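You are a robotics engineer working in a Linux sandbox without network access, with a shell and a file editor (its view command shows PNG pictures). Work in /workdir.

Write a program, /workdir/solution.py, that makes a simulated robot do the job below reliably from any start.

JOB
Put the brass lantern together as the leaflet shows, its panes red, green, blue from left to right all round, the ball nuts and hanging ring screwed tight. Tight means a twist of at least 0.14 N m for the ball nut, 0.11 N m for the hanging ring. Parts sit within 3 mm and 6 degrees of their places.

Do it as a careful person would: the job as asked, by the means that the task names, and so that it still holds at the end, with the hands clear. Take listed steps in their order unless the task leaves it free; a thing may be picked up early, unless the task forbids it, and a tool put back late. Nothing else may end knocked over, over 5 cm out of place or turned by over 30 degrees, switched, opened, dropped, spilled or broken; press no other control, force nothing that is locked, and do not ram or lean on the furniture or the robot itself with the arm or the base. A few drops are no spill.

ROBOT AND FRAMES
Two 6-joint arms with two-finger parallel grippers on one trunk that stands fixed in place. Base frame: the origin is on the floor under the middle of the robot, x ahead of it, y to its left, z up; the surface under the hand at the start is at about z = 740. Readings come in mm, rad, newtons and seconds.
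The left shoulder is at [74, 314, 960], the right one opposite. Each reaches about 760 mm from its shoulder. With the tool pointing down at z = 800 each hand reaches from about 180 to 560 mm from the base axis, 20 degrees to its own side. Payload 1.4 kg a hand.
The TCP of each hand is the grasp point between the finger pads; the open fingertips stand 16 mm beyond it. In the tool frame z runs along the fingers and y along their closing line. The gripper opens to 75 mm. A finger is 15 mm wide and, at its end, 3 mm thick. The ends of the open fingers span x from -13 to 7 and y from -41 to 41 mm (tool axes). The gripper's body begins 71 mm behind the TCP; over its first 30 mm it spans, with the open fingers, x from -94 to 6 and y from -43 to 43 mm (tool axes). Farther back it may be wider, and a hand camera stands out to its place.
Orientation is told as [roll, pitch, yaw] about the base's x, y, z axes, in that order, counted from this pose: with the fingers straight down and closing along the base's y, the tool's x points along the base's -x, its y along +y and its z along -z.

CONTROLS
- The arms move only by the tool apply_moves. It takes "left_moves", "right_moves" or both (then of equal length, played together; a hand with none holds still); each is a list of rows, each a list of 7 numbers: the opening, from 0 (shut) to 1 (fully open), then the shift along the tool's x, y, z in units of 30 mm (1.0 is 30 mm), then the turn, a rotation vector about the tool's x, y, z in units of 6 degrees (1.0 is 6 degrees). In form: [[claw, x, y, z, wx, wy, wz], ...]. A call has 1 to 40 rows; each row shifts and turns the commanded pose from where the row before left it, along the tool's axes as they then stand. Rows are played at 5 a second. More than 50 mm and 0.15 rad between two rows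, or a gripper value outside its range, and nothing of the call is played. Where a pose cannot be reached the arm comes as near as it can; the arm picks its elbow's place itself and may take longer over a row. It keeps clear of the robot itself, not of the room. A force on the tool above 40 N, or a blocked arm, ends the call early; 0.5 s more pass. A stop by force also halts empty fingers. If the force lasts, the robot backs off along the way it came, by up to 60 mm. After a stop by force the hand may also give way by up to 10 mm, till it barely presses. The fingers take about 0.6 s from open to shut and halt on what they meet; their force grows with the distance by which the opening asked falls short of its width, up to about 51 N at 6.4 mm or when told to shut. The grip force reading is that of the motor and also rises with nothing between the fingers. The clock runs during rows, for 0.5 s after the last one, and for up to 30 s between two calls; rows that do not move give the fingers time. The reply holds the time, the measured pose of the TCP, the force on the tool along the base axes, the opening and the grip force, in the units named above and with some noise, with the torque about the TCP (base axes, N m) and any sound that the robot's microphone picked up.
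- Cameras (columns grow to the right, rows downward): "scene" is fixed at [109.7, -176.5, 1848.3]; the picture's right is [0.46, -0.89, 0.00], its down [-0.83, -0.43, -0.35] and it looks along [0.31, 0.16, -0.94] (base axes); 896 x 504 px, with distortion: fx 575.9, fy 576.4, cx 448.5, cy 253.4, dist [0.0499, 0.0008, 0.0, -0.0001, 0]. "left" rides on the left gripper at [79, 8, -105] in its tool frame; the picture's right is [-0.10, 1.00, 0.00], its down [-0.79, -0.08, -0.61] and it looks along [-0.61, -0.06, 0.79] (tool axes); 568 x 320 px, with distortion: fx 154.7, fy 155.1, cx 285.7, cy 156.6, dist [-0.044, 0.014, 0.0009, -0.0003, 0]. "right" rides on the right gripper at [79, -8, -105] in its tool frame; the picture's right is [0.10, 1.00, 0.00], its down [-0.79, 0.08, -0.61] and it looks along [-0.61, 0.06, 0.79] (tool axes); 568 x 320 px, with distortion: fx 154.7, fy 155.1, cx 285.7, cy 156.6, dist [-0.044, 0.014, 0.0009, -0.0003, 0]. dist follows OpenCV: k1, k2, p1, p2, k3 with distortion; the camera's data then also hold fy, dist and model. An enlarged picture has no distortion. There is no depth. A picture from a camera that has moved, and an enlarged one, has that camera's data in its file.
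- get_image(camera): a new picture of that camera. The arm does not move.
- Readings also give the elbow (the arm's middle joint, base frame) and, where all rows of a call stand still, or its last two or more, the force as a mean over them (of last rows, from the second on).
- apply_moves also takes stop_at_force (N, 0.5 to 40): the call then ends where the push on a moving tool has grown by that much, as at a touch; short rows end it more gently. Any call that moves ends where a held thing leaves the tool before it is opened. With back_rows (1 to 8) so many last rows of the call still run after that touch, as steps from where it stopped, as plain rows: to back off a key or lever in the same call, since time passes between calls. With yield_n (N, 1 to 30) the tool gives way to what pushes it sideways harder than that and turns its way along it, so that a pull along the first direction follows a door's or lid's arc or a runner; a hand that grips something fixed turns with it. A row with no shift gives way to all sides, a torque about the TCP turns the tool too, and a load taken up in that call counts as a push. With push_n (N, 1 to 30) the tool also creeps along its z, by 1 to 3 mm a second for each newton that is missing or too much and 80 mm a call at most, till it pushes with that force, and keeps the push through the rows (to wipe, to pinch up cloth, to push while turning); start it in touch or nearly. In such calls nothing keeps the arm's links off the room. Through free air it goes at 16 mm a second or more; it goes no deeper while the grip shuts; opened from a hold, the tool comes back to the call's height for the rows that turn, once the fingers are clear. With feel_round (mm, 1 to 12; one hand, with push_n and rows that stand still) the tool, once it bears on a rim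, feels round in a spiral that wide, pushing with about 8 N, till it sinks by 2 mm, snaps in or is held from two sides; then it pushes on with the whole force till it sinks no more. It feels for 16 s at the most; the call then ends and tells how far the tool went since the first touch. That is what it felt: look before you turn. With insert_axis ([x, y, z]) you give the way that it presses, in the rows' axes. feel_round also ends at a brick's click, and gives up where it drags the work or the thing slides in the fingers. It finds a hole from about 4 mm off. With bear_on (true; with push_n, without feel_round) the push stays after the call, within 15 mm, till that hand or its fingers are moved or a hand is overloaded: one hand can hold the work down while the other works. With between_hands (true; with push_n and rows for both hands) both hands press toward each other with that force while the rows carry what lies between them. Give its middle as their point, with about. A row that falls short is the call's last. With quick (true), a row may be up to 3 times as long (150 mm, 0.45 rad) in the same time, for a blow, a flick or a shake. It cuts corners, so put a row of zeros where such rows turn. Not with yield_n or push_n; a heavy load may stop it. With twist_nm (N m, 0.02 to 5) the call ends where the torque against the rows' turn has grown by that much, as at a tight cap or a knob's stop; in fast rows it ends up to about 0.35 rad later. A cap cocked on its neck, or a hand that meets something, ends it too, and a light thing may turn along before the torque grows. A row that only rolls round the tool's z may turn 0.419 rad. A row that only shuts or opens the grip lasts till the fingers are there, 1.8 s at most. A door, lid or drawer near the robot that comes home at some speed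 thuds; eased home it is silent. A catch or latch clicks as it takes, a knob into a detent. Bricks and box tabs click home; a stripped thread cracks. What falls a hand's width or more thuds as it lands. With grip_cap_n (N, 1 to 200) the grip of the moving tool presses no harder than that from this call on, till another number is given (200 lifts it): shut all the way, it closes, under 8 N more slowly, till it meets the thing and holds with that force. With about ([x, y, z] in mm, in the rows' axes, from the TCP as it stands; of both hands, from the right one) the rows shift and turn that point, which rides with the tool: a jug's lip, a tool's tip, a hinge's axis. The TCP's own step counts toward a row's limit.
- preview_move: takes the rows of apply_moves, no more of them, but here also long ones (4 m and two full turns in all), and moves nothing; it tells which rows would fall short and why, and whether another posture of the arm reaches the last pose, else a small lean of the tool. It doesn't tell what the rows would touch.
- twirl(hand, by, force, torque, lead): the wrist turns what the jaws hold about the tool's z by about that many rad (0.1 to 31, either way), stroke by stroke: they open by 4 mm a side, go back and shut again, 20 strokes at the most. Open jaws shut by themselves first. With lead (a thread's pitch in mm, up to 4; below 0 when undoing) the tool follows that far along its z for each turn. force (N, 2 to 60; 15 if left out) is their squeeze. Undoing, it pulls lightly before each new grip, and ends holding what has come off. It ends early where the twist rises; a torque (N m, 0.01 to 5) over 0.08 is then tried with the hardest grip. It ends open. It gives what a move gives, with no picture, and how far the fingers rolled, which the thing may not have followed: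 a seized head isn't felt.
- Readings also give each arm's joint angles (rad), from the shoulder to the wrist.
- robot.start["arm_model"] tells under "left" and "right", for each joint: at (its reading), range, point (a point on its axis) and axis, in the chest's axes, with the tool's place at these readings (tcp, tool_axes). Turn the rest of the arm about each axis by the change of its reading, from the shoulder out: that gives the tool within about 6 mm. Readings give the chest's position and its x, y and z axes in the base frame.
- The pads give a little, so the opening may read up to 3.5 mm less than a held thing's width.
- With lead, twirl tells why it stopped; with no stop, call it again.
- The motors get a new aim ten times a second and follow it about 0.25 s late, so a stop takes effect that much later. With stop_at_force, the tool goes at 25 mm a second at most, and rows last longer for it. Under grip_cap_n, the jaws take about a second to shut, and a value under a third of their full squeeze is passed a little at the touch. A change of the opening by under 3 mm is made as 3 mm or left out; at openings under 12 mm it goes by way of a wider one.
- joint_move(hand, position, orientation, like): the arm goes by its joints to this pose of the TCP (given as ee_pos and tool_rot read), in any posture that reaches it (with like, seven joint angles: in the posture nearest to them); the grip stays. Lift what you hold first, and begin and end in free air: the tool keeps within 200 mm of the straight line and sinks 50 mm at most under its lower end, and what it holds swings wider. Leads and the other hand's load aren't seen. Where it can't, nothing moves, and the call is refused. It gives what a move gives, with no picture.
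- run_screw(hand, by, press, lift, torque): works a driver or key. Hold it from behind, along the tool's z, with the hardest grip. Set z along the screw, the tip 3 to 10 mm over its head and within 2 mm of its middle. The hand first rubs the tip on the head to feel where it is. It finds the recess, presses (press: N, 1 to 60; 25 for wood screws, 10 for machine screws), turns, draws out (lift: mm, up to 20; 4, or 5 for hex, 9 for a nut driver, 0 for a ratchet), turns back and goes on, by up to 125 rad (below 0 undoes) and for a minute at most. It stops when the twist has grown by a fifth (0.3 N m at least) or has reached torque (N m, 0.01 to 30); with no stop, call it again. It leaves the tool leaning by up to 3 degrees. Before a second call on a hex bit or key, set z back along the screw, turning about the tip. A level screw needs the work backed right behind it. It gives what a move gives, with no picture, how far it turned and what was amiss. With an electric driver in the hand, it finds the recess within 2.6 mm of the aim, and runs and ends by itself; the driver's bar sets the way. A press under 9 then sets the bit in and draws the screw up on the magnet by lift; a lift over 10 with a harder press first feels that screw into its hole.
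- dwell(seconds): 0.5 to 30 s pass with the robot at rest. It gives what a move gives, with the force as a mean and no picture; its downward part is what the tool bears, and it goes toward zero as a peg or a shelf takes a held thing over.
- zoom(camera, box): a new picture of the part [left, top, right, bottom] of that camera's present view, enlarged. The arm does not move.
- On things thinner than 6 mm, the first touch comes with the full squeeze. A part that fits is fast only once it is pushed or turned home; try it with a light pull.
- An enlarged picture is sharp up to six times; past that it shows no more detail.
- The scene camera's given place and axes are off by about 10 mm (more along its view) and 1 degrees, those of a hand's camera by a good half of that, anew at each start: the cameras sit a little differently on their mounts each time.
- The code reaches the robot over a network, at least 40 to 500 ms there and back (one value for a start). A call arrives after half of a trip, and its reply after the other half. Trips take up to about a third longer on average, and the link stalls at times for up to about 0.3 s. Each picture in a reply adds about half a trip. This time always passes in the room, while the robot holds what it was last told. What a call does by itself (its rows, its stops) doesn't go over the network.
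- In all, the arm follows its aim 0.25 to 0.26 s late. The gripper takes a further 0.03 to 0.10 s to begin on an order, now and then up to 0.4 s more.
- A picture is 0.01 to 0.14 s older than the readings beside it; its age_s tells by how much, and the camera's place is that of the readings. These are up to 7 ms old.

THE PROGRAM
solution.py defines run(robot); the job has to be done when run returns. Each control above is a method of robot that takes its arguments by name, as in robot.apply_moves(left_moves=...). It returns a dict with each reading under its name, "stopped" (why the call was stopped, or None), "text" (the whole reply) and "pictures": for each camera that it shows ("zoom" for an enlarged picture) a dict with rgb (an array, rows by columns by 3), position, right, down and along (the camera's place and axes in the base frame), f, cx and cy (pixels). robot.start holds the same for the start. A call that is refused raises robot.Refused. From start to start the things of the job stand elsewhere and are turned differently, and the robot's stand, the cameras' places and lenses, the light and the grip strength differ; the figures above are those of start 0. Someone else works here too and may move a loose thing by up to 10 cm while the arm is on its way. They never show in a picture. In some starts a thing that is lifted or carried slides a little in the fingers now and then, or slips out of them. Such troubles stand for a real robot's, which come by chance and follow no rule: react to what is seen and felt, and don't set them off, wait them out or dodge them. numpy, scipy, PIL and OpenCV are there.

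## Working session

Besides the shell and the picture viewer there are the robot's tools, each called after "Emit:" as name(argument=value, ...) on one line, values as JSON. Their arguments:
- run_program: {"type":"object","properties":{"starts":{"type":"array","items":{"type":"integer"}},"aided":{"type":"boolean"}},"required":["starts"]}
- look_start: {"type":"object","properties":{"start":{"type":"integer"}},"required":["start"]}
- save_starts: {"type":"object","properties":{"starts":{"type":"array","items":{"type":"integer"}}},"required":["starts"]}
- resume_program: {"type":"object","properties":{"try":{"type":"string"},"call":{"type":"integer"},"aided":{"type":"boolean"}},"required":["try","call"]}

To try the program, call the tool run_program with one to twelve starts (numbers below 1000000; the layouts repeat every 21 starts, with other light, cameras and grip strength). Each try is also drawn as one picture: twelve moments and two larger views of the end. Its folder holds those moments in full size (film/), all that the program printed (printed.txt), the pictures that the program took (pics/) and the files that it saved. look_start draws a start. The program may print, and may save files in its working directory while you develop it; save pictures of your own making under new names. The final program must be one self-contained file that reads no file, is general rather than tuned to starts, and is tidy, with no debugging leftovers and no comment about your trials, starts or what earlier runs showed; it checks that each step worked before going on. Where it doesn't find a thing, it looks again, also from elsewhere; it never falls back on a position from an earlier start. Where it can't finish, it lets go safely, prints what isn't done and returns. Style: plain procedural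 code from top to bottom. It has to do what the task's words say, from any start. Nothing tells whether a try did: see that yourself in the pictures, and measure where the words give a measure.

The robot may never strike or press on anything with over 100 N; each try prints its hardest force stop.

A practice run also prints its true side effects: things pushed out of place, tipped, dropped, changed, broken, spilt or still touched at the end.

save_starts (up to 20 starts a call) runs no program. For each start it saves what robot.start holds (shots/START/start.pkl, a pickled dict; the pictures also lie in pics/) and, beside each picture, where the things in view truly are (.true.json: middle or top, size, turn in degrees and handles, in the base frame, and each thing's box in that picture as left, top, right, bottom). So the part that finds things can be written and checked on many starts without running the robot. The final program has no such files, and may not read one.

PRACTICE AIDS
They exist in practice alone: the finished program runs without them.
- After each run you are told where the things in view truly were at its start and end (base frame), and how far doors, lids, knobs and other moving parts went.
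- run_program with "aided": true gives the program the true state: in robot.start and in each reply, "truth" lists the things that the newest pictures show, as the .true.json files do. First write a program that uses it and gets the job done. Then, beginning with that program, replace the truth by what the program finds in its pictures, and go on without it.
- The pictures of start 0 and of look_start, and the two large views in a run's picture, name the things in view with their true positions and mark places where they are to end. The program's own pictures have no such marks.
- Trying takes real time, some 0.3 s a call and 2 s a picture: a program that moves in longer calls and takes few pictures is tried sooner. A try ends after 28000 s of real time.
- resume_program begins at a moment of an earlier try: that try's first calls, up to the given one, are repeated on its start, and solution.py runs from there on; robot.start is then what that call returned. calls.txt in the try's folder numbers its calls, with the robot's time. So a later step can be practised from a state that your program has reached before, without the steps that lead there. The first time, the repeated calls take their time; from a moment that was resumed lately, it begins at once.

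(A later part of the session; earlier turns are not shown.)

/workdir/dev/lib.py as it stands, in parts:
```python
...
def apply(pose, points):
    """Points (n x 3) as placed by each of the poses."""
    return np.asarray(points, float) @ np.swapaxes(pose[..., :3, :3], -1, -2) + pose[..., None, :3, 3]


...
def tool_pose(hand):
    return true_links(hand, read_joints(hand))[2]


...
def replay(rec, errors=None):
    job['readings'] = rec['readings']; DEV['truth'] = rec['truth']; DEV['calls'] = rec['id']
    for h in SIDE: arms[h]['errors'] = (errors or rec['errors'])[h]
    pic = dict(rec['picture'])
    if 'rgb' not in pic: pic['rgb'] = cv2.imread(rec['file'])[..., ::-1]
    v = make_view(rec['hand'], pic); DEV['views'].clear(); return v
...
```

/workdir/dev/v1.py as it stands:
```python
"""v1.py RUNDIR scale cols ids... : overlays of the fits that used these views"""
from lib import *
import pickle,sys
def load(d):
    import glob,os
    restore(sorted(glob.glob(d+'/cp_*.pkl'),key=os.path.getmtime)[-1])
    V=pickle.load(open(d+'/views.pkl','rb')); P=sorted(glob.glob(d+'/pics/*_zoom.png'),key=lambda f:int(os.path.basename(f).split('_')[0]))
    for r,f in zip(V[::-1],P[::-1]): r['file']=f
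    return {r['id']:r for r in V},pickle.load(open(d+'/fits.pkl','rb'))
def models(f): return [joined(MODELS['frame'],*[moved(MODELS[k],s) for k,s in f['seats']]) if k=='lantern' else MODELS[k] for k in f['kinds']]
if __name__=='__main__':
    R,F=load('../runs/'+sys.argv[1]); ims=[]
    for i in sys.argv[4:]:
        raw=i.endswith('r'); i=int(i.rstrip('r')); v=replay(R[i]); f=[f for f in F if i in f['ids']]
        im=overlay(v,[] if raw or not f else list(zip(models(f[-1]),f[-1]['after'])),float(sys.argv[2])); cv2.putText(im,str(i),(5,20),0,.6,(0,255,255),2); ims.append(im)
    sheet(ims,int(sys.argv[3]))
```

Emit:
run_program(starts=[2,5])

```text
start 2: the program ran to its end; ended at 232 s after 102 calls; force stops 0; side effects: none; picture: runs/011_start2/film.png
truly, at the start (base frame, mm): lantern frame middle [530.0, -70.0, 818.0], turned -90.0 degrees; lantern pane middle [455.0, 260.0, 803.0], turned -90.0 degrees; lantern pane middle [455.0, 175.0, 803.0], turned -90.0 degrees; lantern pane middle [535.0, 260.0, 803.0], turned -90.0 degrees; lantern pane middle [455.0, 90.0, 803.0], turned -90.0 degrees; lantern pane middle [535.0, 175.0, 803.0], turned -90.0 degrees; lantern pane middle [535.0, 90.0, 803.0], turned -90.0 degrees; candle cup middle [454.0, -217.0, 760.0], turned -89.0 degrees; lantern candle middle [540.0, -215.0, 780.0], turned -89.0 degrees; crown plate middle [502.0, -484.0, 760.0], turned -89.0 degrees; lantern dome middle [499.0, -323.0, 795.0], turned -59.0 degrees; ball nut middle [468.0, 341.0, 759.0], turned -87.0 degrees; ball nut middle [423.0, 367.0, 759.0], turned -90.0 degrees; ball nut middle [602.0, 335.0, 751.0], turned 26.0 degrees; hanging ring middle [569.0, 378.0, 755.0], turned 145.0 degrees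; lantern parts board middle [500.0, -376.0, 748.0], turned -89.0 degrees
truly, at the end (base frame, mm): lantern frame middle [530.0, -70.0, 818.0], turned -90.0 degrees; lantern pane middle [455.0, 260.0, 803.0], turned -90.0 degrees; lantern pane middle [455.0, 175.0, 803.0], turned -90.0 degrees; lantern pane middle [535.0, 260.0, 803.0], turned -90.0 degrees; lantern pane middle [455.0, 90.0, 803.0], turned -90.0 degrees; lantern pane middle [535.0, 175.0, 803.0], turned -90.0 degrees; lantern pane middle [535.0, 90.0, 803.0], turned -90.0 degrees; candle cup middle [454.0, -217.0, 760.0], turned -89.0 degrees; lantern candle middle [540.0, -215.0, 780.0], turned -89.0 degrees; crown plate middle [502.0, -484.0, 760.0], turned -89.0 degrees; lantern dome middle [499.0, -323.0, 795.0], turned -59.0 degrees; ball nut middle [468.0, 341.0, 759.0], turned -87.0 degrees; ball nut middle [423.0, 367.0, 759.0], turned -90.0 degrees; ball nut middle [602.0, 335.0, 751.0], turned 26.0 degrees; hanging ring middle [569.0, 378.0, 755.0], turned 145.0 degrees; pane rack board middle [495.0, 230.0, 754.0], turned -90.0 degrees
ag [ 0.14  0.2  -0.91  0.76  0.02  0.16] sd [0.09 0.15 0.15 0.06 0.11 0.1 ] tcp sd [0.59 0.41 0.32 0.1  0.04 0.08] F sd [2.4  0.95 0.91]
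ramp
0 [0. 0. 0. 0. 0. 0.] [2.0, -1.1, 0.8] [-0.02, 0.01, 0.01]
1 [ 0.    0.   -0.09  0.09  0.    0.  ] [0.4, 0.3, -0.4] [0.0, 0.01, 0.0]
2 [ 0.29  0.03 -0.1   0.03  0.45  0.28] [-2.4, 1.1, -1.4] [-0.04, -0.02, -0.03]
3 [ 0.29  0.03 -0.1   0.03  0.45  0.28] [-1.4, 1.3, -0.4] [0.02, -0.04, 0.01]
4 [ 0.58  0.49 -0.57  0.54  0.5   0.47] [-2.0, 1.9, -1.1] [-0.05, -0.01, -0.03]
5 [ 0.69  0.45 -0.52  0.54  0.5   0.57] [4.3, -1.0, 1.5] [-0.07, 0.0, -0.03]
6 [ 0.92  0.53 -0.54  0.51  0.73  0.69] [-2.0, 1.9, -0.9] [-0.04, 0.01, -0.01]
7 [ 1.07  0.98 -1.    0.92  0.88  0.79] [-3.7, 1.2, -1.1] [-0.06, -0.02, -0.03]
8 [ 1.1   1.02 -1.09  0.98  0.88  0.81] [-2.8, 2.0, -1.5] [-0.06, 0.01, -0.04]
9 [ 1.24  1.09 -1.18  0.98  1.1   1.24] [-2.4, 1.0, -0.2] [-0.04, 0.03, -0.02]
10 [ 1.42  1.46 -1.49  1.42  1.26  1.31] [-2.7, 1.7, -0.8] [-0.04, 0.02, -0.05]
9 [ 1.42  1.48 -1.51  1.42  1.26  1.3 ] [-1.9, 1.7, -1.1] [-0.03, 0.0, -0.04]
8 [ 1.2   1.38 -1.35  1.35  1.26  1.09] [2.4, -1.3, 1.6] [0.0, 0.0, 0.01]
7 [ 1.19  0.98 -0.95  1.07  1.3   1.07] [4.9, -1.8, 1.5] [-0.01, 0.05, 0.03]
6 [ 0.94  1.13 -1.33  1.32  0.96  0.82] [-3.5, 0.2, -2.6] [-0.01, -0.02, 0.0]
5 [ 0.92  1.05 -1.22  1.18  0.95  0.81] [-1.6, -0.2, -2.4] [0.02, 0.0, 0.0]
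4 [ 0.6   0.41 -0.55  0.64  0.79  0.6 ] [2.5, -1.1, 1.4] [0.06, 0.01, 0.03]
3 [ 0.61  0.5  -0.63  0.75  0.8   0.61] [3.2, -2.3, 1.9] [0.05, -0.02, 0.02]
2 [ 0.31  0.33 -0.4   0.61  0.39  0.48] [1.6, -1.2, 1.0] [0.04, -0.01, 0.02]
1 [ 0.3   0.35 -0.43  0.61  0.51  0.47] [2.0, -1.6, 0.7] [0.03, -0.03, 0.05]
0 [-0.08 -0.09  0.    0.11  0.29  0.21] [4.5, -2.3, 1.6] [0.03, 0.03, 0.04]
-1 [ 0.07  0.01 -0.16  0.29  0.36  0.24] [0.9, -0.1, -1.2] [0.03, -0.01, -0.03]
-2 [-0.23  0.01 -0.14  0.14 -0.    0.06] [-2.8, -0.6, -1.8] [0.01, -0.03, -0.01]
-3 [-0.3  -0.55  0.46 -0.42 -0.11 -0.42] [2.4, -1.8, 1.1] [-0.01, 0.01, 0.03]
-4 [-0.49 -0.5   0.56 -0.41 -0.38 -0.49] [2.2, -2.0, 0.6] [0.05, 0.03, -0.02]
-5 [-0.63 -0.43  0.44 -0.38 -0.38 -0.63] [-0.9, -0.2, -0.7] [0.01, -0.03, -0.01]
-6 [-0.79 -0.91  0.89 -0.84 -0.5  -0.68] [4.1, -1.8, 1.5] [0.03, 0.02, 0.02]
-7 [-0.8  -0.91  0.93 -0.78 -0.43 -0.69] [2.3, -1.7, 1.0] [0.03, 0.02, 0.02]
-8 [-1.21 -1.24  1.3  -1.17 -0.88 -1.04] [-4.3, 1.0, -2.4] [0.04, -0.08, 0.07]
-9 [-1.24 -1.21  1.26 -1.16 -0.88 -1.07] [-0.8, -1.0, -0.6] [0.0, 0.02, 0.05]
[-1.24 -1.21  1.26 -1.16 -0.88 -1.07]

start 5: the program ran to its end; ended at 208 s after 102 calls; force stops 0; side effects: none; picture: runs/011_start5/film.png
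truly, at the start (base frame, mm): lantern frame middle [530.0, -20.0, 818.0], turned -90.0 degrees; lantern pane middle [455.0, 310.0, 803.0], turned -90.0 degrees; lantern pane middle [455.0, 225.0, 803.0], turned -90.0 degrees; lantern pane middle [535.0, 310.0, 803.0], turned -90.0 degrees; lantern pane middle [455.0, 140.0, 803.0], turned -90.0 degrees; lantern pane middle [535.0, 225.0, 803.0], turned -90.0 degrees; lantern pane middle [535.0, 140.0, 803.0], turned -90.0 degrees; candle cup middle [465.0, -168.0, 760.0], turned -94.0 degrees; lantern candle middle [551.0, -173.0, 780.0], turned -94.0 degrees; crown plate middle [491.0, -438.0, 760.0], turned -94.0 degrees; lantern dome middle [454.0, -261.0, 795.0], turned -12.0 degrees; ball nut middle [450.0, 380.0, 762.0], turned -90.0 degrees; ball nut middle [410.0, 411.0, 754.0], turned -160.0 degrees; ball nut middle [525.0, 380.0, 762.0], turned -90.0 degrees; hanging ring middle [525.0, 435.0, 774.0], turned -90.0 degrees; lantern parts board middle [498.0, -330.0, 748.0], turned -94.0 degrees
truly, at the end (base frame, mm): lantern frame middle [530.0, -20.0, 818.0], turned -90.0 degrees; lantern pane middle [455.0, 310.0, 803.0], turned -90.0 degrees; lantern pane middle [455.0, 225.0, 803.0], turned -90.0 degrees; lantern pane middle [535.0, 310.0, 803.0], turned -90.0 degrees; lantern pane middle [455.0, 140.0, 803.0], turned -90.0 degrees; lantern pane middle [535.0, 225.0, 803.0], turned -90.0 degrees; lantern pane middle [535.0, 140.0, 803.0], turned -90.0 degrees; candle cup middle [465.0, -168.0, 760.0], turned -94.0 degrees; lantern candle middle [551.0, -173.0, 780.0], turned -94.0 degrees; crown plate middle [491.0, -438.0, 760.0], turned -94.0 degrees; lantern dome middle [454.0, -261.0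, 795.0], turned -12.0 degrees; ball nut middle [450.0, 380.0, 762.0], turned -90.0 degrees; ball nut middle [410.0, 411.0, 754.0], turned -160.0 degrees; ball nut middle [525.0, 380.0, 762.0], turned -90.0 degrees; hanging ring middle [525.0, 435.0, 774.0], turned -90.0 degrees; pane rack board middle [495.0, 280.0, 754.0], turned -90.0 degrees
0.99]
S4 lag [ 0.15  0.1  -0.88  0.74 -0.03  0.12] sd [0.1  0.13 0.16 0.08 0.06 0.12] tcp sd [0.69 0.49 0.3  0.06 0.05 0.1 ] F sd [1.65 0.67 0.81]
ramp
0 [0. 0. 0. 0. 0. 0.] [-1.4, 1.7, -1.1] [-0.04, -0.01, 0.0]
1 [-0.06 -0.04  0.05 -0.01 -0.    0.06] [1.5, -1.4, 0.5] [0.0, 0.01, 0.04]
2 [ 0.19  0.05 -0.04  0.26  0.14  0.25] [-2.5, 2.1, -1.1] [-0.04, -0.01, -0.03]
3 [ 0.2   0.08 -0.07  0.26  0.14  0.26] [-2.0, 1.7, -1.1] [-0.04, -0.02, -0.01]
4 [ 0.37  0.36 -0.36  0.54  0.29  0.2 ] [-1.9, 0.7, -1.4] [-0.01, 0.02, -0.04]
5 [ 0.36  0.38 -0.38  0.54  0.29  0.19] [-2.3, 2.5, -1.1] [-0.03, 0.0, -0.05]
6 [ 0.89  0.43 -0.44  0.57  0.8   0.66] [2.6, -1.4, 1.7] [-0.05, 0.04, -0.05]
7 [ 0.89  0.75 -0.78  0.88  0.82  1.06] [-1.6, 2.3, -1.5] [-0.03, -0.04, -0.02]
8 [ 0.98  1.07 -1.1   1.15  0.9   1.04] [-3.3, 1.7, -2.3] [-0.03, -0.01, -0.02]
9 [ 1.07  1.15 -1.21  1.2   0.9   1.13] [-3.1, 1.1, -1.6] [-0.03, -0.02, -0.01]
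10 [ 1.22  1.44 -1.5   1.41  1.04  1.05] [-3.0, 1.8, -1.4] [-0.03, 0.01, 0.01]
9 [ 1.22  1.44 -1.5   1.41  1.04  1.05] [-2.2, 1.8, -1.2] [-0.03, 0.02, -0.02]
8 [ 1.16  1.35 -1.56  1.62  1.04  1.1 ] [-1.5, 1.0, 0.3] [-0.03, -0.03, -0.03]
7 [ 1.13  0.77 -0.85  0.91  0.99  1.07] [6.2, -2.5, 1.9] [0.02, 0.08, -0.01]
6 [ 0.97  0.97 -1.1   1.07  1.    1.03] [-1.7, 0.8, -1.9] [0.01, 0.01, 0.02]
5 [ 0.82  0.86 -1.02  1.    0.99  0.87] [-1.0, -0.9, -0.4] [0.0, 0.0, 0.02]
4 [ 0.56  0.42 -0.46  0.6   0.8   0.79] [2.5, -1.8, 1.3] [-0.01, -0.02, 0.01]
3 [ 0.61  0.4  -0.44  0.58  0.91  0.83] [3.2, -2.1, -0.2] [0.03, -0.04, 0.01]
2 [ 0.58  0.44 -0.39  0.61  0.92  0.8 ] [5.8, -3.9, 1.7] [0.01, 0.0, 0.05]
1 [0.12 0.06 0.02 0.28 0.38 0.18] [5.6, -2.3, 1.3] [0.02, 0.02, -0.04]
0 [0.03 0.02 0.09 0.11 0.14 0.08] [3.1, -2.3, 0.2] [0.01, 0.03, -0.02]
-1 [-0.2  -0.09  0.27 -0.18  0.   -0.03] [4.0, -1.8, 2.0] [0.06, 0.02, 0.02]
-2 [-0.25 -0.13  0.23 -0.1   0.   -0.07] [0.0, -0.7, -0.5] [0.06, -0.02, 0.04]
-3 [-0.33 -0.48  0.57 -0.37 -0.09 -0.1 ] [1.3, -1.5, 0.9] [0.05, 0.03, 0.05]
-4 [-0.33 -0.48  0.57 -0.37 -0.09 -0.1 ] [2.9, -1.7, 1.9] [0.04, -0.04, 0.04]
-5 [-0.66 -0.73  0.87 -0.79 -0.36 -0.49] [4.2, -2.3, 1.2] [0.07, 0.01, -0.03]
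-6 [-0.64 -0.76  0.93 -0.83 -0.25 -0.47] [2.4, -1.7, 1.7] [0.03, -0.05, 0.03]
-7 [-1.09 -0.93  1.08 -0.9  -0.96 -0.92] [5.6, -3.6, 0.9] [0.11, -0.01, 0.08]
-8 [-1.28 -1.36  1.36 -1.2  -1.07 -1.11] [3.0, -1.6, 1.6] [0.06, -0.02, 0.04]
-9 [-1.35 -1.29  1.41 -1.2  -1.06 -1.18] [2.7, -1.4, 0.8] [0.04, 0.01, 0.02]
[-1.35 -1.29  1.41 -1.2  -1.06 -1.18]
```

```bash
cd /workdir; grep -h "^S" runs/011_start*/printed.txt
```

```text
S0 lag [ 0.07 -0.07 -0.04  0.2   0.21  0.17] sd [0.07 0.13 0.18 0.16 0.11 0.16] tcp sd [0.29 0.24 0.53 0.11 0.11 0.14] F sd [1.68 0.93 0.92]
S1 lag [ 0.13 -0.2  -0.22  0.39  0.26  0.19] sd [0.08 0.19 0.11 0.09 0.1  0.13] tcp sd [0.39 0.35 0.54 0.1  0.14 0.14] F sd [1.85 0.88 0.93]
S2 lag [ 0.09  0.01 -0.58  0.67  0.06  0.02] sd [0.09 0.16 0.22 0.16 0.11 0.16] tcp sd [0.35 0.48 0.64 0.11 0.1  0.14] F sd [1.96 0.95 1.32]
S3 lag [ 0.15  0.1  -0.79  0.84  0.02  0.15] sd [0.08 0.17 0.2  0.18 0.13 0.11] tcp sd [0.35 0.47 0.52 0.13 0.14 0.13] F sd [2.   0.67 0.99]
S4 lag [ 0.14  0.2  -0.91  0.76  0.02  0.16] sd [0.09 0.15 0.15 0.06 0.11 0.1 ] tcp sd [0.59 0.41 0.32 0.1  0.04 0.08] F sd [2.4  0.95 0.91]
S0 lag [ 0.18 -0.11 -0.08  0.19  0.23  0.23] sd [0.1  0.13 0.24 0.22 0.13 0.14] tcp sd [0.39 0.31 0.76 0.13 0.11 0.13] F sd [1.87 1.04 0.93]
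S1 lag [ 0.11 -0.29 -0.16  0.35  0.24  0.19] sd [0.12 0.16 0.2  0.14 0.13 0.17] tcp sd [0.48 0.38 0.41 0.13 0.11 0.14] F sd [1.   0.59 0.78]
S2 lag [ 0.09 -0.14 -0.52  0.6   0.05  0.04] sd [0.11 0.16 0.21 0.16 0.11 0.13] tcp sd [0.38 0.42 0.58 0.11 0.13 0.14] F sd [1.93 1.1  0.96]
S3 lag [ 0.09 -0.12 -0.59  0.63 -0.02  0.05] sd [0.07 0.12 0.16 0.18 0.16 0.16] tcp sd [0.37 0.41 0.5  0.16 0.15 0.2 ] F sd [1.73 0.9  0.99]
S4 lag [ 0.15  0.1  -0.88  0.74 -0.03  0.12] sd [0.1  0.13 0.16 0.08 0.06 0.12] tcp sd [0.69 0.49 0.3  0.06 0.05 0.1 ] F sd [1.65 0.67 0.81]
```

```bash
cd /workdir/dev; rm -f /tmp/a.png; python3 v1.py 010_start0 1 3 178 179 199 200 202r 203r; cat > t16.py <<'E'
from v1 import *
R,F=load('../runs/010_start0')
for f in F:
    if f['ids'][0] in (178,199,202):
        v=replay(R[f['ids'][0]]); T=inv(f['after'][0])@tool_pose('right'); print(f['ids'],T.round(2), 'cam',apply(T,[(85,0,-118)]))
E
python3 t16.py
```

```text
[178, 179] [[ -0.45   0.87   0.22  -3.41]
 [  0.78   0.5   -0.39   6.13]
 [ -0.44  -0.    -0.9  198.01]
 [  0.     0.     0.     1.  ]] cam [[-67.62 117.53 265.95]]
[199, 200] [[ -0.45   0.87   0.21  -3.96]
 [  0.77   0.5   -0.4    6.64]
 [ -0.45  -0.02  -0.89 120.97]
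 [  0.     0.     0.     1.  ]] cam [[-66.82 119.42 187.88]]
[202, 203] [[-0.45  0.86  0.23  3.99]
 [ 0.73  0.5  -0.46 -8.69]
 [-0.51 -0.04 -0.86 83.43]
 [ 0.    0.    0.    1.  ]] cam [[-61.57 107.69 140.92]]
```

View /tmp/a.png

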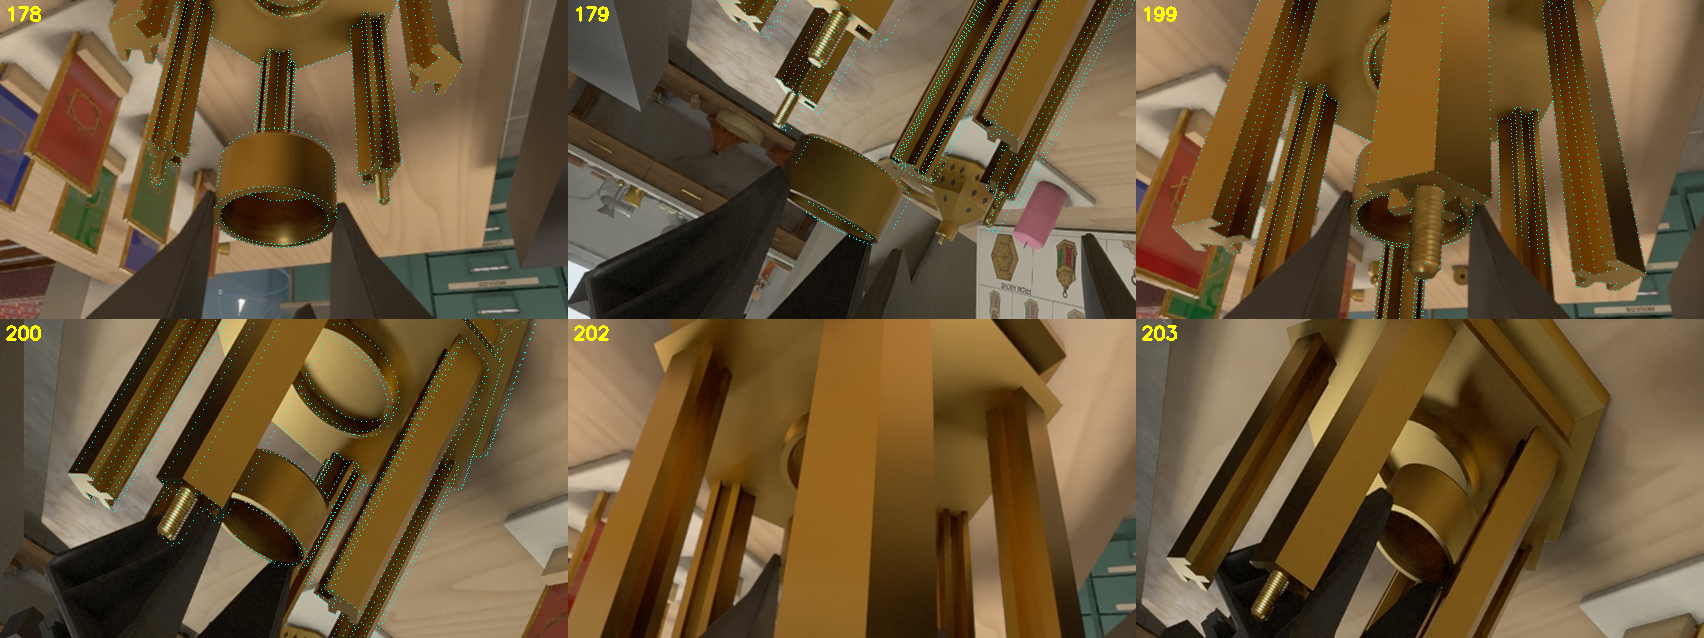

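```bash
cd /workdir; ls; ls dev dev/src; wc -l dev/src/*.py; ls runs
```

```text
__pycache__
dev
pics
runs
shots
solution.py
start0
dev:
__pycache__
base0.py
dog.py
e1.py
e2.py
e3.py
e4.py
e5.py
e6.py
e7.py
ed.py
eng0.py
fit2.pkl
k0.py
lib.py
log.py
mk.sh
mock.py
sfit.py
src
t1.py
t10.py
t11.py
t12.py
t13.py
t14.py
t15.py
t16.py
t2.py
t3.py
t4.py
t5.py
t6.py
t7.py
t8.py
t9.py
tools.py
v1.py

dev/src:
10_geometry.py
20_models.py
30_arm.py
40_plan.py
50_vision.py
60_find.py
70_grip.py
80_build.py
90_main.py
   92 dev/src/10_geometry.py
  141 dev/src/20_models.py
  152 dev/src/30_arm.py
  129 dev/src/40_plan.py
  270 dev/src/50_vision.py
  278 dev/src/60_find.py
  261 dev/src/70_grip.py
  151 dev/src/80_build.py
   55 dev/src/90_main.py
 1529 total
002_start0
003_start0
004_start0
004_start2
005_start2
006_start2
007_start2
008_start10
008_start2
009_start0
009_start2
010_start0
010_start2
010_start3
010_start5
011_start2
011_start5
```

```bash
cd /workdir/dev/src; cat 10_geometry.py 20_models.py
```

```text
"""Puts the brass lantern together.

The hand cameras fit models of the parts to their pictures. Views of the frame first calibrate both
arms. The frame is then pulled within reach and each part is picked, measured in the fingers,
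steered over its place, set in and checked. Lengths are in mm, angles in rad, poses are 4 x 4 matrices.
"""
import cv2
import numpy as np
from numpy.linalg import inv, norm
from scipy.optimize import least_squares
from scipy.spatial.transform import Rotation

X, Y, Z = np.eye(3)
PI = np.pi
DEG = PI / 180
SIDE = {'left': 1, 'right': -1}
TABLE = 740.0
BOARD = 8.0

job = {}
arms = {}


# ---------------------------------------------------------------- geometry

def at(position):
    """Pose(s) that only shift."""
    position = np.asarray(position, float)
    pose = np.tile(np.eye(4), position.shape[:-1] + (1, 1))
    pose[..., :3, 3] = position
    return pose


def shift(x=0.0, y=0.0, z=0.0):
    return at(np.stack(np.broadcast_arrays(x, y, z), -1))


def spin(axis, angle=1.0):
    """Pose(s) that only turn, by the rotation vector axis * angle."""
    vector = np.asarray(angle, float)[..., None] * axis
    size = norm(vector, axis=-1)[..., None, None] + 1e-12
    cross = np.cross(np.eye(3), vector[..., None, :]) / size
    pose = at(np.zeros_like(vector))
    pose[..., :3, :3] += np.sin(size) * cross + (1 - np.cos(size)) * cross @ cross
    return pose


def twist(six):
    """Pose(s) from a shift and a rotation vector."""
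    return at(six[..., :3]) @ spin(six[..., 3:])


def untwist(pose):
    turn = Rotation.from_matrix(pose[..., :3, :3].reshape(-1, 3, 3)).as_rotvec()
    return np.concatenate([pose[..., :3, 3], turn.reshape(pose.shape[:-2] + (3,))], -1)


def apply(pose, points):
    """Points (n x 3) as placed by each of the poses."""
    return np.asarray(points, float) @ np.swapaxes(pose[..., :3, :3], -1, -2) + pose[..., None, :3, 3]


def unit(vector):
    return vector / (norm(vector, axis=-1, keepdims=True) + 1e-12)


def combos(*choices):
    """Every combination of the choices, as one flat array for each."""
    return [axis.ravel() for axis in np.meshgrid(*choices, indexing='ij')]


def around(count):
    return np.arange(count) * 2 * PI / count


def between(start, end, shares):
    """Poses on the straight way from start to end."""
    step = untwist(inv(start) @ end)
    return start[..., None, :, :] @ twist(step[..., None, :] * np.asarray(shares)[:, None])


def tilt_of(pose):
    return np.arccos(np.clip(pose[..., 2, 2], -1, 1))


def heading_of(vector):
    return np.arctan2(vector[..., 1], vector[..., 0])


DOWN = spin(Y, PI)


# ---------------------------------------------------------------- models of the parts and the gripper

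def solid(points, faces):
    """A closed surface: its triangles, and its edges with the normals of the two faces at each."""
    points = np.asarray(points, float)
    _, first, same = np.unique(points.round(4) + 0.0, axis=0, return_index=True, return_inverse=True)
    faces = first[same.ravel()][faces]
    normals = np.cross(points[faces[:, 1]] - points[faces[:, 0]], points[faces[:, 2]] - points[faces[:, 0]])
    real = norm(normals, axis=1) > 1e-9
    faces, normals = faces[real], unit(normals[real])
    owner, edges = {}, []
    for index, face in enumerate(faces):
        for a, b in zip(face, np.roll(face, -1)):
            other = owner.get((b, a))
            if other is not None and normals[index] @ normals[other] < 0.99999:
                edges.append((a, b, index, other))
            owner[a, b] = index
    edges = np.array(edges)
    pairs = normals[edges[:, 2:]]
    return {'faces': points[faces], 'edges': points[edges[:, :2]], 'normals': pairs,
            'sharp': (pairs[:, 0] * pairs[:, 1]).sum(1) < np.cos(0.56)}


def bands(rings, count):
    """Triangles that join rings of points."""
    ring, index = combos(np.arange(rings - 1), np.arange(count))
    a, b = ring * count + index, ring * count + (index + 1) % count
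    return np.vstack([np.c_[a, b, b + count], np.c_[a, b + count, a + count]])


def lathe(profile, sides):
    """Turns a profile of (radius, height) points about z."""
    points = [(r * np.cos(a), r * np.sin(a), z) for r, z in profile for a in around(sides)]
    return solid(points, bands(len(profile), sides))


def loft(rings, cap=((0, 1, 2), (0, 2, 3))):
    """Joins rings of points from the bottom up, and closes both ends with the cap's triangles."""
    count, cap = len(rings[0]), np.array(cap)
    faces = [bands(len(rings), count), cap[:, ::-1], cap + count * (len(rings) - 1)]
    return solid(np.concatenate(rings), np.vstack(faces))


def rectangle(x0, x1, y0, y1, z):
    return [(x0, y0, z), (x1, y0, z), (x1, y1, z), (x0, y1, z)]


def moved(model, pose):
    return {'faces': apply(pose, model['faces']), 'edges': apply(pose, model['edges']),
            'normals': model['normals'] @ pose[:3, :3].T, 'sharp': model['sharp']}


def joined(*models):
    return {key: np.concatenate([model[key] for model in models]) for key in models[0]}


def block(x, y, low, high, place=np.eye(4), radius=0.0):
    """An obstacle: a box of half widths x and y whose upright edges are rounded."""
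    return np.r_[inv(place @ shift(z=(low + high) / 2)).ravel(), x, y, (high - low) / 2, radius]


def drum(radius, low, high, place=np.eye(4)):
    return block(radius, radius, low, high, place, radius)


FLOOR, POST_TOP, STUD_TOP, STUD_CIRCLE, SLOT = 28.0, 140.0, 157.0, 63.5, 55.0
CORNERS = spin(Z, around(6))
SIDES = spin(Z, around(6) + PI / 6)
STUDS = CORNERS[::2] @ shift(STUD_CIRCLE)
LOOP = shift(z=32.5) @ spin(X, PI / 2)
STUD = lathe([(0, POST_TOP), (3, POST_TOP), (3, STUD_TOP - 1), (2, STUD_TOP), (0, STUD_TOP)], 12)
HOLE = lathe([(0, 7.9), (3.8, 7.9), (3.8, 8.05), (0, 8.05)], 6)
MARKS = {kind: joined(*[moved(mark, pose) for pose in STUDS]) for kind, mark in (('frame', STUD), ('crown', HOLE))}


def frame_model():
    base = lathe([(0, 0), (80, 0), (80, 3), (70.3, 12.7), (70.3, 20.5), (76, 27.5), (76, FLOOR), (0, FLOOR)], 6)
    seat = lathe([(23.5, FLOOR), (26, FLOOR), (26, 34), (23.5, 34), (23.5, FLOOR)], 24)
    jaw = apply(SIDES[0], [(61.1, -21.15, 0), (58, -21.15, 0), (58, -26.8, 0),
                           (52, -26.8, 0), (52, -21.15, 0), (49, -21.15, 0)])
    section = np.vstack([[70.55, 0, 0], jaw, [56.6, 0, 0], jaw[::-1] * (1, -1, 1)])
    half = np.array([(0, 1, 3), (1, 2, 3), (0, 3, 4), (0, 4, 7), (4, 5, 6), (4, 6, 7)])
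    post = loft([section + FLOOR * Z, section + POST_TOP * Z], np.vstack([half, (14 - half[:, ::-1]) % 14]))
    return joined(base, seat, *[moved(post, pose) for pose in CORNERS], MARKS['frame'])


def pane_model():
    rims = [(26, 0, 2.5), (22.3, 3.7, 2.5), (22.3, 3.7, 1.5), (0, 55, 1.5)]
    rims = [(w, edge, -y) for w, edge, y in rims[::-1]] + rims
    rings = [[(-w, y, edge), (-w, y, 110 - edge), (w, y, 110 - edge), (w, y, edge)] for w, edge, y in rims]
    return solid(np.concatenate(rings), bands(len(rings), 4))


def dome_model():
    roof = lathe([(0, 0), (42, 0), (42, 8), (50.5, 8), (43, 41), (12.9, 69), (0, 69)], 6)
    return joined(roof, lathe([(0, 69), (11, 69), (11, 86), (3, 86), (3, 95), (0, 95)], 12))


def ring_model():
    tube = [(16.5 + 3 * np.cos(a), 3 * np.sin(a)) for a in np.r_[around(12), 0]]
    return joined(lathe([(0, 8), (3, 8), (3, 0), (10.6, 0), (10.6, 15), (0, 15)], 20), moved(lathe(tube, 12), LOOP))


MODELS = {
    'frame': frame_model(),
    'cup': lathe([(0, 0), (22.5, 0), (22.5, 24), (19.7, 24), (19.7, 3), (0, 3)], 24),
    'candle': lathe([(0, 0), (17.9, 0), (17.9, 61.5), (16, 63.5), (0, 63.5)], 24),
    'pane': pane_model(),
    'crown': joined(lathe([(44.1, 0), (77, 0), (77, 8), (44.1, 8), (44.1, 0)], 6), MARKS['crown']),
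    'dome': dome_model(),
    'nut': lathe([(0, 8), (3, 8), (3, 0), (10.6, 0), (10.6, 13), (5.7, 16.3), (7.7, 21.2), (6.1, 25.7), (0, 29.5)], 20),
    'ring': ring_model(),
}
ROUND = ('cup', 'candle', 'nut')
GLASS = loft([rectangle(-22.3, 22.3, -1, 1, z) for z in (22, 50, 78, 106.3)])
HEIGHT = {kind: model['faces'][..., 2].max() for kind, model in MODELS.items()}
SIZE = {kind: norm(model['faces'] - Z * HEIGHT[kind] / 2, axis=2).max() for kind, model in MODELS.items()}
BLOCKS = {
    'frame': [drum(80, 0, FLOOR)] + [drum(3.5, POST_TOP, STUD_TOP, pose) for pose in STUDS]
    + [block(6.1, 6.5, FLOOR, POST_TOP, pose @ shift(SLOT, y)) for pose in SIDES for y in (-27.6, 27.6)],
    'cup': [drum(23, 0, 24)],
    'candle': [drum(18, 0, 64), drum(2, 64, 72)],
    'pane': [block(26, 2.5, 0, 110)],
    'crown': [block(14.3, 36, 0, 8, pose @ shift(52.4)) for pose in SIDES],
    'dome': [drum(50, 0, 45), drum(36, 45, 57), drum(23, 57, 68), drum(11, 68, 95)],
    'nut': [drum(11, 0, 14), drum(8, 14, 29.5)],
    'ring': [drum(11, 0, 15), drum(19.5, -3, 3, LOOP)],
}

# A finger from its root to its tip: z, its extent toward -x, and its thickness.
FINGER = np.array([(-66, -98, 24), (-53, -98, 24), (-45, -71, 21), (-37, -55, 18), (-28, -46, 15), (-20, -38, 12),
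                   (-12, -31, 9), (-5, -25, 6.5), (2, -18, 5), (9, -12, 4), (16, -6, 3)], float)
FINGER_BLIND = loft([rectangle(x - 1.5, 9.5, -0.5, thick + 1.5, z + 1.5) for z, x, thick in FINGER[[0, 1, 3, 7, 10]]])
BODY_BLIND = loft([rectangle(-95, 10, -45, 45, z) for z in (-200, -66)])
FINGER_POINTS = np.array([(x, y, z) for z, reach, thick in FINGER
                          for x in np.linspace(reach, 7.5, int(3 - reach / 14)) for y in (0, thick)])
BODY_BALLS = np.array([(x, y, -81, 13) for x in (-78, -53, -28, -3) for y in (-32, -11, 11, 32)]
                      + [(-44, 0, -110, 34), (-44, 0, -140, 34), (-44, 0, -166, 40), (85, 0, -118, 21)]
                      + [(x, 0, -121, 9) for x in (5, 25, 45, 65)], float)
```

```bash
cd /workdir/dev/src; cat 30_arm.py 40_plan.py
```

```text
# ---------------------------------------------------------------- the arms

LOWEST = np.array([-2.5, -0.4, 0.55, -1.46, 0.3, -1.98])
HIGHEST = np.array([2.9, 1.98, 2.9, 1.47, 2.85, 1.98])
FOREARM = np.hypot(245, 60)


def shoulder(hand):
    return shift(60, 300 * SIDE[hand], 960)


def links(hand, q):
    """Poses of the forearm, the wrist and the tool of the ideal arm at joint angles q."""
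    side, q = SIDE[hand], np.moveaxis(q, -1, 0)
    upper = shoulder(hand) @ spin(Z, -side * q[0]) @ shift(20) @ spin(Y, q[1])
    forearm = upper @ shift(z=264) @ spin(Y, q[2] - PI / 2)
    wrist = forearm @ shift(245, 0, 60) @ spin(Y, q[3] - PI / 2)
    tool = wrist @ shift(z=-74) @ spin(X, side * (q[4] - PI / 2)) @ spin(Z, side * q[5]) @ shift(-44, 0, -166.3) @ DOWN
    return forearm, wrist, tool


def ideal_joints(hand, tool):
    """Joint angles of the ideal arm for tool poses. Out of reach, the elbow comes out beyond its end."""
    side = SIDE[hand]
    centre = (inv(shoulder(hand)) @ tool @ shift(-44, 0, -166.3))[..., :3, 3]
    heading = heading_of(centre)
    local = spin(Z, -heading) @ tool
    pitch = np.arctan2(-local[..., 0, 2], -local[..., 2, 2])
    lean = np.arcsin(np.clip(local[..., 1, 2], -1, 1))
    out = np.hypot(centre[..., 0], centre[..., 1]) - 20 + 74 * np.sin(pitch)
    up = centre[..., 2] + 74 * np.cos(pitch)
    bend = np.arccos(np.clip((out ** 2 + up ** 2 - 264 ** 2 - FOREARM ** 2) / (2 * 264 * FOREARM), -1, 1))
    lift = np.arctan2(out, up) - np.arctan2(FOREARM * np.sin(bend), 264 + FOREARM * np.cos(bend))
    elbow = bend + np.arctan2(60, 245)
    roll = heading_of((spin(X, -lean) @ spin(Y, -pitch) @ local @ DOWN)[..., :3, 0])
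    return np.stack([-side * heading, lift, elbow, pitch + PI - lift - elbow, PI / 2 + side * lean, side * roll], -1)


def stand(hand, errors):
    """How far the arm's foot is off. The errors are six each for the joints, the foot and the camera."""
    return shoulder(hand) @ twist(errors[6:12]) @ inv(shoulder(hand))


def true_links(hand, q, errors=None):
    errors = arms[hand]['errors'] if errors is None else errors
    return stand(hand, errors) @ np.array(links(hand, q + errors[:6]))


def joints_for(hand, tool):
    """The joint readings at which the tool truly has this pose."""
    errors = arms[hand]['errors']
    return ideal_joints(hand, inv(stand(hand, errors)) @ tool) - errors[:6]


def leeway(q):
    """How far the joints are from their ends."""
    return np.minimum(q - LOWEST, HIGHEST - q).min(-1)


def read_pose(hand):
    roll, pitch, yaw = job['readings'][hand + '_tool_rot']
    return at(job['readings'][hand + '_ee_pos']) @ spin(Z, yaw) @ spin(Y, pitch) @ spin(X, roll) @ DOWN


def read_joints(hand):
    return ideal_joints(hand, read_pose(hand))


def tool_pose(hand):
    return true_links(hand, read_joints(hand))[2]


def goal_pose(hand):
    return true_links(hand, arms[hand]['goal'])[2]


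def gap(hand):
    return job['readings'][hand + '_grip_width']


def call(control, **arguments):
    reply = getattr(job['robot'], control)(**arguments)
    if 'left_ee_pos' in reply:
        job['readings'] = reply
    return reply


def restart(hand):
    """After a call that moved the command by itself: takes the arm's place as its command."""
    arms[hand].update(goal=read_joints(hand), trim=np.zeros(6), aim=read_pose(hand))


def take_up_slack(hand):
    """Makes the next moves count from where the arm is, whatever sag and friction hold it off its goal."""
    arm, q = arms[hand], read_joints(hand)
    arm.update(goal=q, trim=np.clip(arm['trim'] + arm['goal'] - q, -0.12, 0.12))


def play(hand, goals, **options):
    """Plays one row for each set of joint angles. Tells whether all were played in full."""
    arm = arms[hand]
    for first in range(0, len(goals), 40):
        batch = np.array(goals[first:first + 40])
        aims = links(hand, batch + arm['trim'])[2]
        steps = untwist(inv(np.concatenate([[arm['aim']], aims[:-1]])) @ aims) / np.repeat([30, 6 * DEG], 3)
        rows = [[arm['opening'] / 75, *step] for step in steps.round(6).tolist()]
        reply = call('apply_moves', **{hand + '_moves': rows}, **options)
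        arm.update(goal=batch[-1], aim=aims[-1])
        if reply['stopped'] or 'short' in reply['text']:
            restart(hand)
            return False
    return True


def paced(hand, path, pace):
    """Rows along a fine path of joint angles, eased at both ends; a pace of 1 is full speed."""
    tools = links(hand, path)[2]
    steps = untwist(inv(tools[:-1]) @ tools[1:])
    effort = np.max([norm(steps[:, :3], axis=1) / 45, norm(steps[:, 3:], axis=1) / 0.135,
                     abs(np.diff(path, axis=0)).max(1) / 0.2], 0)
    length = np.r_[0, np.cumsum(effort)]
    count = int(length[-1] / pace) + (3 if length[-1] > pace / 2 else 1)
    speeds = np.minimum(np.minimum(np.arange(count) + 1, count - np.arange(count)) / 2, 1)
    marks = np.cumsum(speeds) / speeds.sum() * length[-1]
    return list(np.stack([np.interp(marks, length, joint) for joint in path.T], 1))


def glide(hand, *poses, pace=0.3, **options):
    """Moves the tool along straight lines through the poses."""
    goals, start = [], goal_pose(hand)
    for pose in poses:
        path = joints_for(hand, between(start, pose, np.linspace(0, 1, 30)))
        if leeway(path).min() < -0.1:
            return False
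        goals, start = goals + paced(hand, path, pace), pose
    return play(hand, goals, **options)


def settle(hand, pose, tolerance=0.9):
    """Corrects the command until the readings have the tool at the pose."""
    for _ in range(3):
        if norm(tool_pose(hand)[:3, 3] - pose[:3, 3]) < tolerance:
            break
        take_up_slack(hand)
        glide(hand, pose)


def set_fingers(hand, opening, **options):
    arms[hand]['opening'] = float(np.clip(opening, 0, 75))
    play(hand, [arms[hand]['goal']], **options)


# ---------------------------------------------------------------- keeping clear

def other(hand):
    return 'left' if hand == 'right' else 'right'


def placed(blocks, pose):
    blocks = np.array(blocks)
    blocks[:, :16] = (blocks[:, :16].reshape(-1, 4, 4) @ inv(pose)).reshape(-1, 16)
    return list(blocks)


def pose_of(part):
    """Parts that are built in ride with the frame."""
    return job['frame']['pose'] @ part['seat'] if 'seat' in part else part['pose']


def obstacles(hand, ignore=(), other_arm=True):
    """The robot's trunk and other arm, the room, and all parts that are known and not in this hand."""
    blocks = [block(300, 520, 0, 872, shift(-128)), block(200, 200, 0, 1400, shift(-150)),
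              drum(105, -900, 40, shoulder(hand)), drum(105, -900, 290, shoulder(other(hand)))] + job['room']
    if other_arm:
        forearm, wrist, tool = true_links(other(hand), arms[other(hand)]['goal'])
        blocks += [block(185, 55, -20, 115, forearm @ shift(120)), drum(55, -120, 50, wrist),
                   block(65, 70, -200, -35, tool @ shift(-44)), block(40, 55, -35, 30, tool @ shift(-20)),
                   block(55, 30, -145, -90, tool @ shift(55))]
    for part in job['parts']:
        if not any(part is skipped for skipped in (*ignore, arms[hand]['part'])):
            blocks += placed(BLOCKS[part['kind']], pose_of(part))
    return np.array(blocks)


def distance_to(blocks, points):
    """Distance from each point to the nearest block."""
    flat = points.reshape(-1, 3).astype(np.float32)
    low, high = flat.min(0), flat.max(0)
    nearest = np.full(len(flat), 200, np.float32)
    for row in blocks.astype(np.float32):
        pose, half, radius = row[:16].reshape(4, 4), row[16:19], row[19]
        span = abs(pose[:3, :3]) @ (high - low) / 2
        if (abs(pose[:3, :3] @ (low + high) / 2 + pose[:3, 3]) - span - half).max() > 90:
            continue
        x, y, z = abs(pose[:3, :3] @ flat.T + pose[:3, 3:]) - (half - (radius, radius, 0))[:, None].astype(np.float32)
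        flank = np.hypot(np.maximum(x, 0), np.maximum(y, 0)) + np.minimum(np.maximum(x, y), 0) - radius
        outside = np.hypot(np.maximum(flank, 0), np.maximum(z, 0))
        nearest = np.minimum(nearest, outside + np.minimum(np.maximum(flank, z), 0))
    return nearest.reshape(points.shape[:-1])


def clearance(hand, q, blocks, opening, load=None, ground=TABLE):
    """Least distance from the arm at joint angles q to the blocks and the ground. Fingertips may brush the ground."""
    forearm, wrist, tool = true_links(hand, q)
    fingers = FINGER_POINTS + Y * opening / 2
    hand_points = np.vstack([fingers, fingers * (1, -1, 1)] + ([] if load is None else [load]) + [BODY_BALLS[:, :3]])
    points = np.concatenate([apply(tool, hand_points), apply(wrist, [(0, 0, 0), (0, 0, -40)]),
                             apply(forearm, [(x, 0, 55) for x in (0, 60, 120, 180)])], -2)
    radii = np.r_[np.zeros(len(hand_points) - len(BODY_BALLS)), BODY_BALLS[:, 3], [40] * 6]
    heights = points[..., 2] - ground + np.where(radii > 0, -5, 5)
    return (np.minimum(distance_to(blocks, points), heights) - radii).min(-1)


def load_points(hand):
    """Points of the held part, in the tool's axes."""
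    part = arms[hand]['part']
    if part is None:
        return None
    corners = np.unique(MODELS[part['kind']]['faces'].reshape(-1, 3).round(1), axis=0)
    return apply(inv(part['grip']), corners[::len(corners) // 50 + 1])


def penalties(hand, routes, opening, blocks, margin=3.0, wanted=12.0, ground=TABLE, load=None):
    """What each route (a row of tool poses) costs for being near a joint's end or an obstacle; inf if it can't be."""
    q = joints_for(hand, routes)
    room = leeway(q).min(1)
    costs = np.full(len(routes), np.inf)
    possible = np.flatnonzero((room > 0) & (abs(np.diff(q, axis=1)).max((1, 2), initial=0) < 1.6))
    for first in range(0, len(possible), 100):
        batch = possible[first:first + 100]
        clear = clearance(hand, q[batch], blocks, opening, load, ground).min(1)
        tight = np.clip(wanted - clear, 0, None) / (wanted - margin) + 4 * np.clip(0.15 - room[batch], 0, None)
        costs[batch] = np.where(clear < margin, np.inf, tight)
    return costs


def plan(hand, end):
    """Corners of a clear path in joint space from the arm's goal to the end, or None."""
    arm, blocks, load = arms[hand], obstacles(hand), load_points(hand)
    ends = np.array([arm['goal'], end])
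    places = true_links(hand, ends)[2][:, :3, 3]
    spare = clearance(hand, ends, blocks, gap(hand), load)

    def is_clear(a, b):
        path = np.linspace(a, b, int(abs(b - a) @ (22, 20, 16, 12, 10, 7)) + 3)
        away = norm(true_links(hand, path)[2][:, None, :3, 3] - places, axis=2)
        needed = np.minimum((np.minimum(spare, 25) - 3 + 0.1 * away).min(1), 22)
        return (clearance(hand, path, blocks, gap(hand), load) > needed).all()

    if is_clear(*ends):
        return list(ends)
    random = np.random.default_rng(0)
    stops = ends[0] + random.uniform(-0.1, 1.1, (600, 1)) * (ends[1] - ends[0])
    stops += random.normal(size=(600, 6)) * random.uniform(0.1, 0.7, (600, 1))
    stops = stops[leeway(stops) > 0]
    stops = stops[clearance(hand, stops, blocks, gap(hand), load) > 30]
    stops = stops[np.argsort(norm(stops[:, None] - ends, axis=2).sum(1))][:120]
    reached = [], []
    for stop in stops:
        sides = [is_clear(tip, stop) for tip in ends]
        if all(sides):
            return [ends[0], stop, ends[1]]
        if any(sides):
            reached[sides.index(True)].append(stop)
    pairs = sorted(((a, b) for a in reached[0] for b in reached[1]), key=lambda pair: norm(pair[0] - pair[1]))
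    return next(([ends[0], a, b, ends[1]] for a, b in pairs[:120] if is_clear(a, b)), None)


def travel(hand, pose):
    """Brings the tool to the pose along a clear path. Tells whether it got there."""
    arm, end = arms[hand], joints_for(hand, pose)
    corners = plan(hand, end)
    if corners is None:
        return False
    pace = 0.9 if arm['part'] is None else 0.6
    goals = [q for a, b in zip(corners, corners[1:]) for q in paced(hand, np.linspace(a, b, 40), pace)]
    if arm['part'] is None and abs(arm['trim']).max() < 0.02:
        arm['trim'] = np.zeros(6)
    return play(hand, goals)
```

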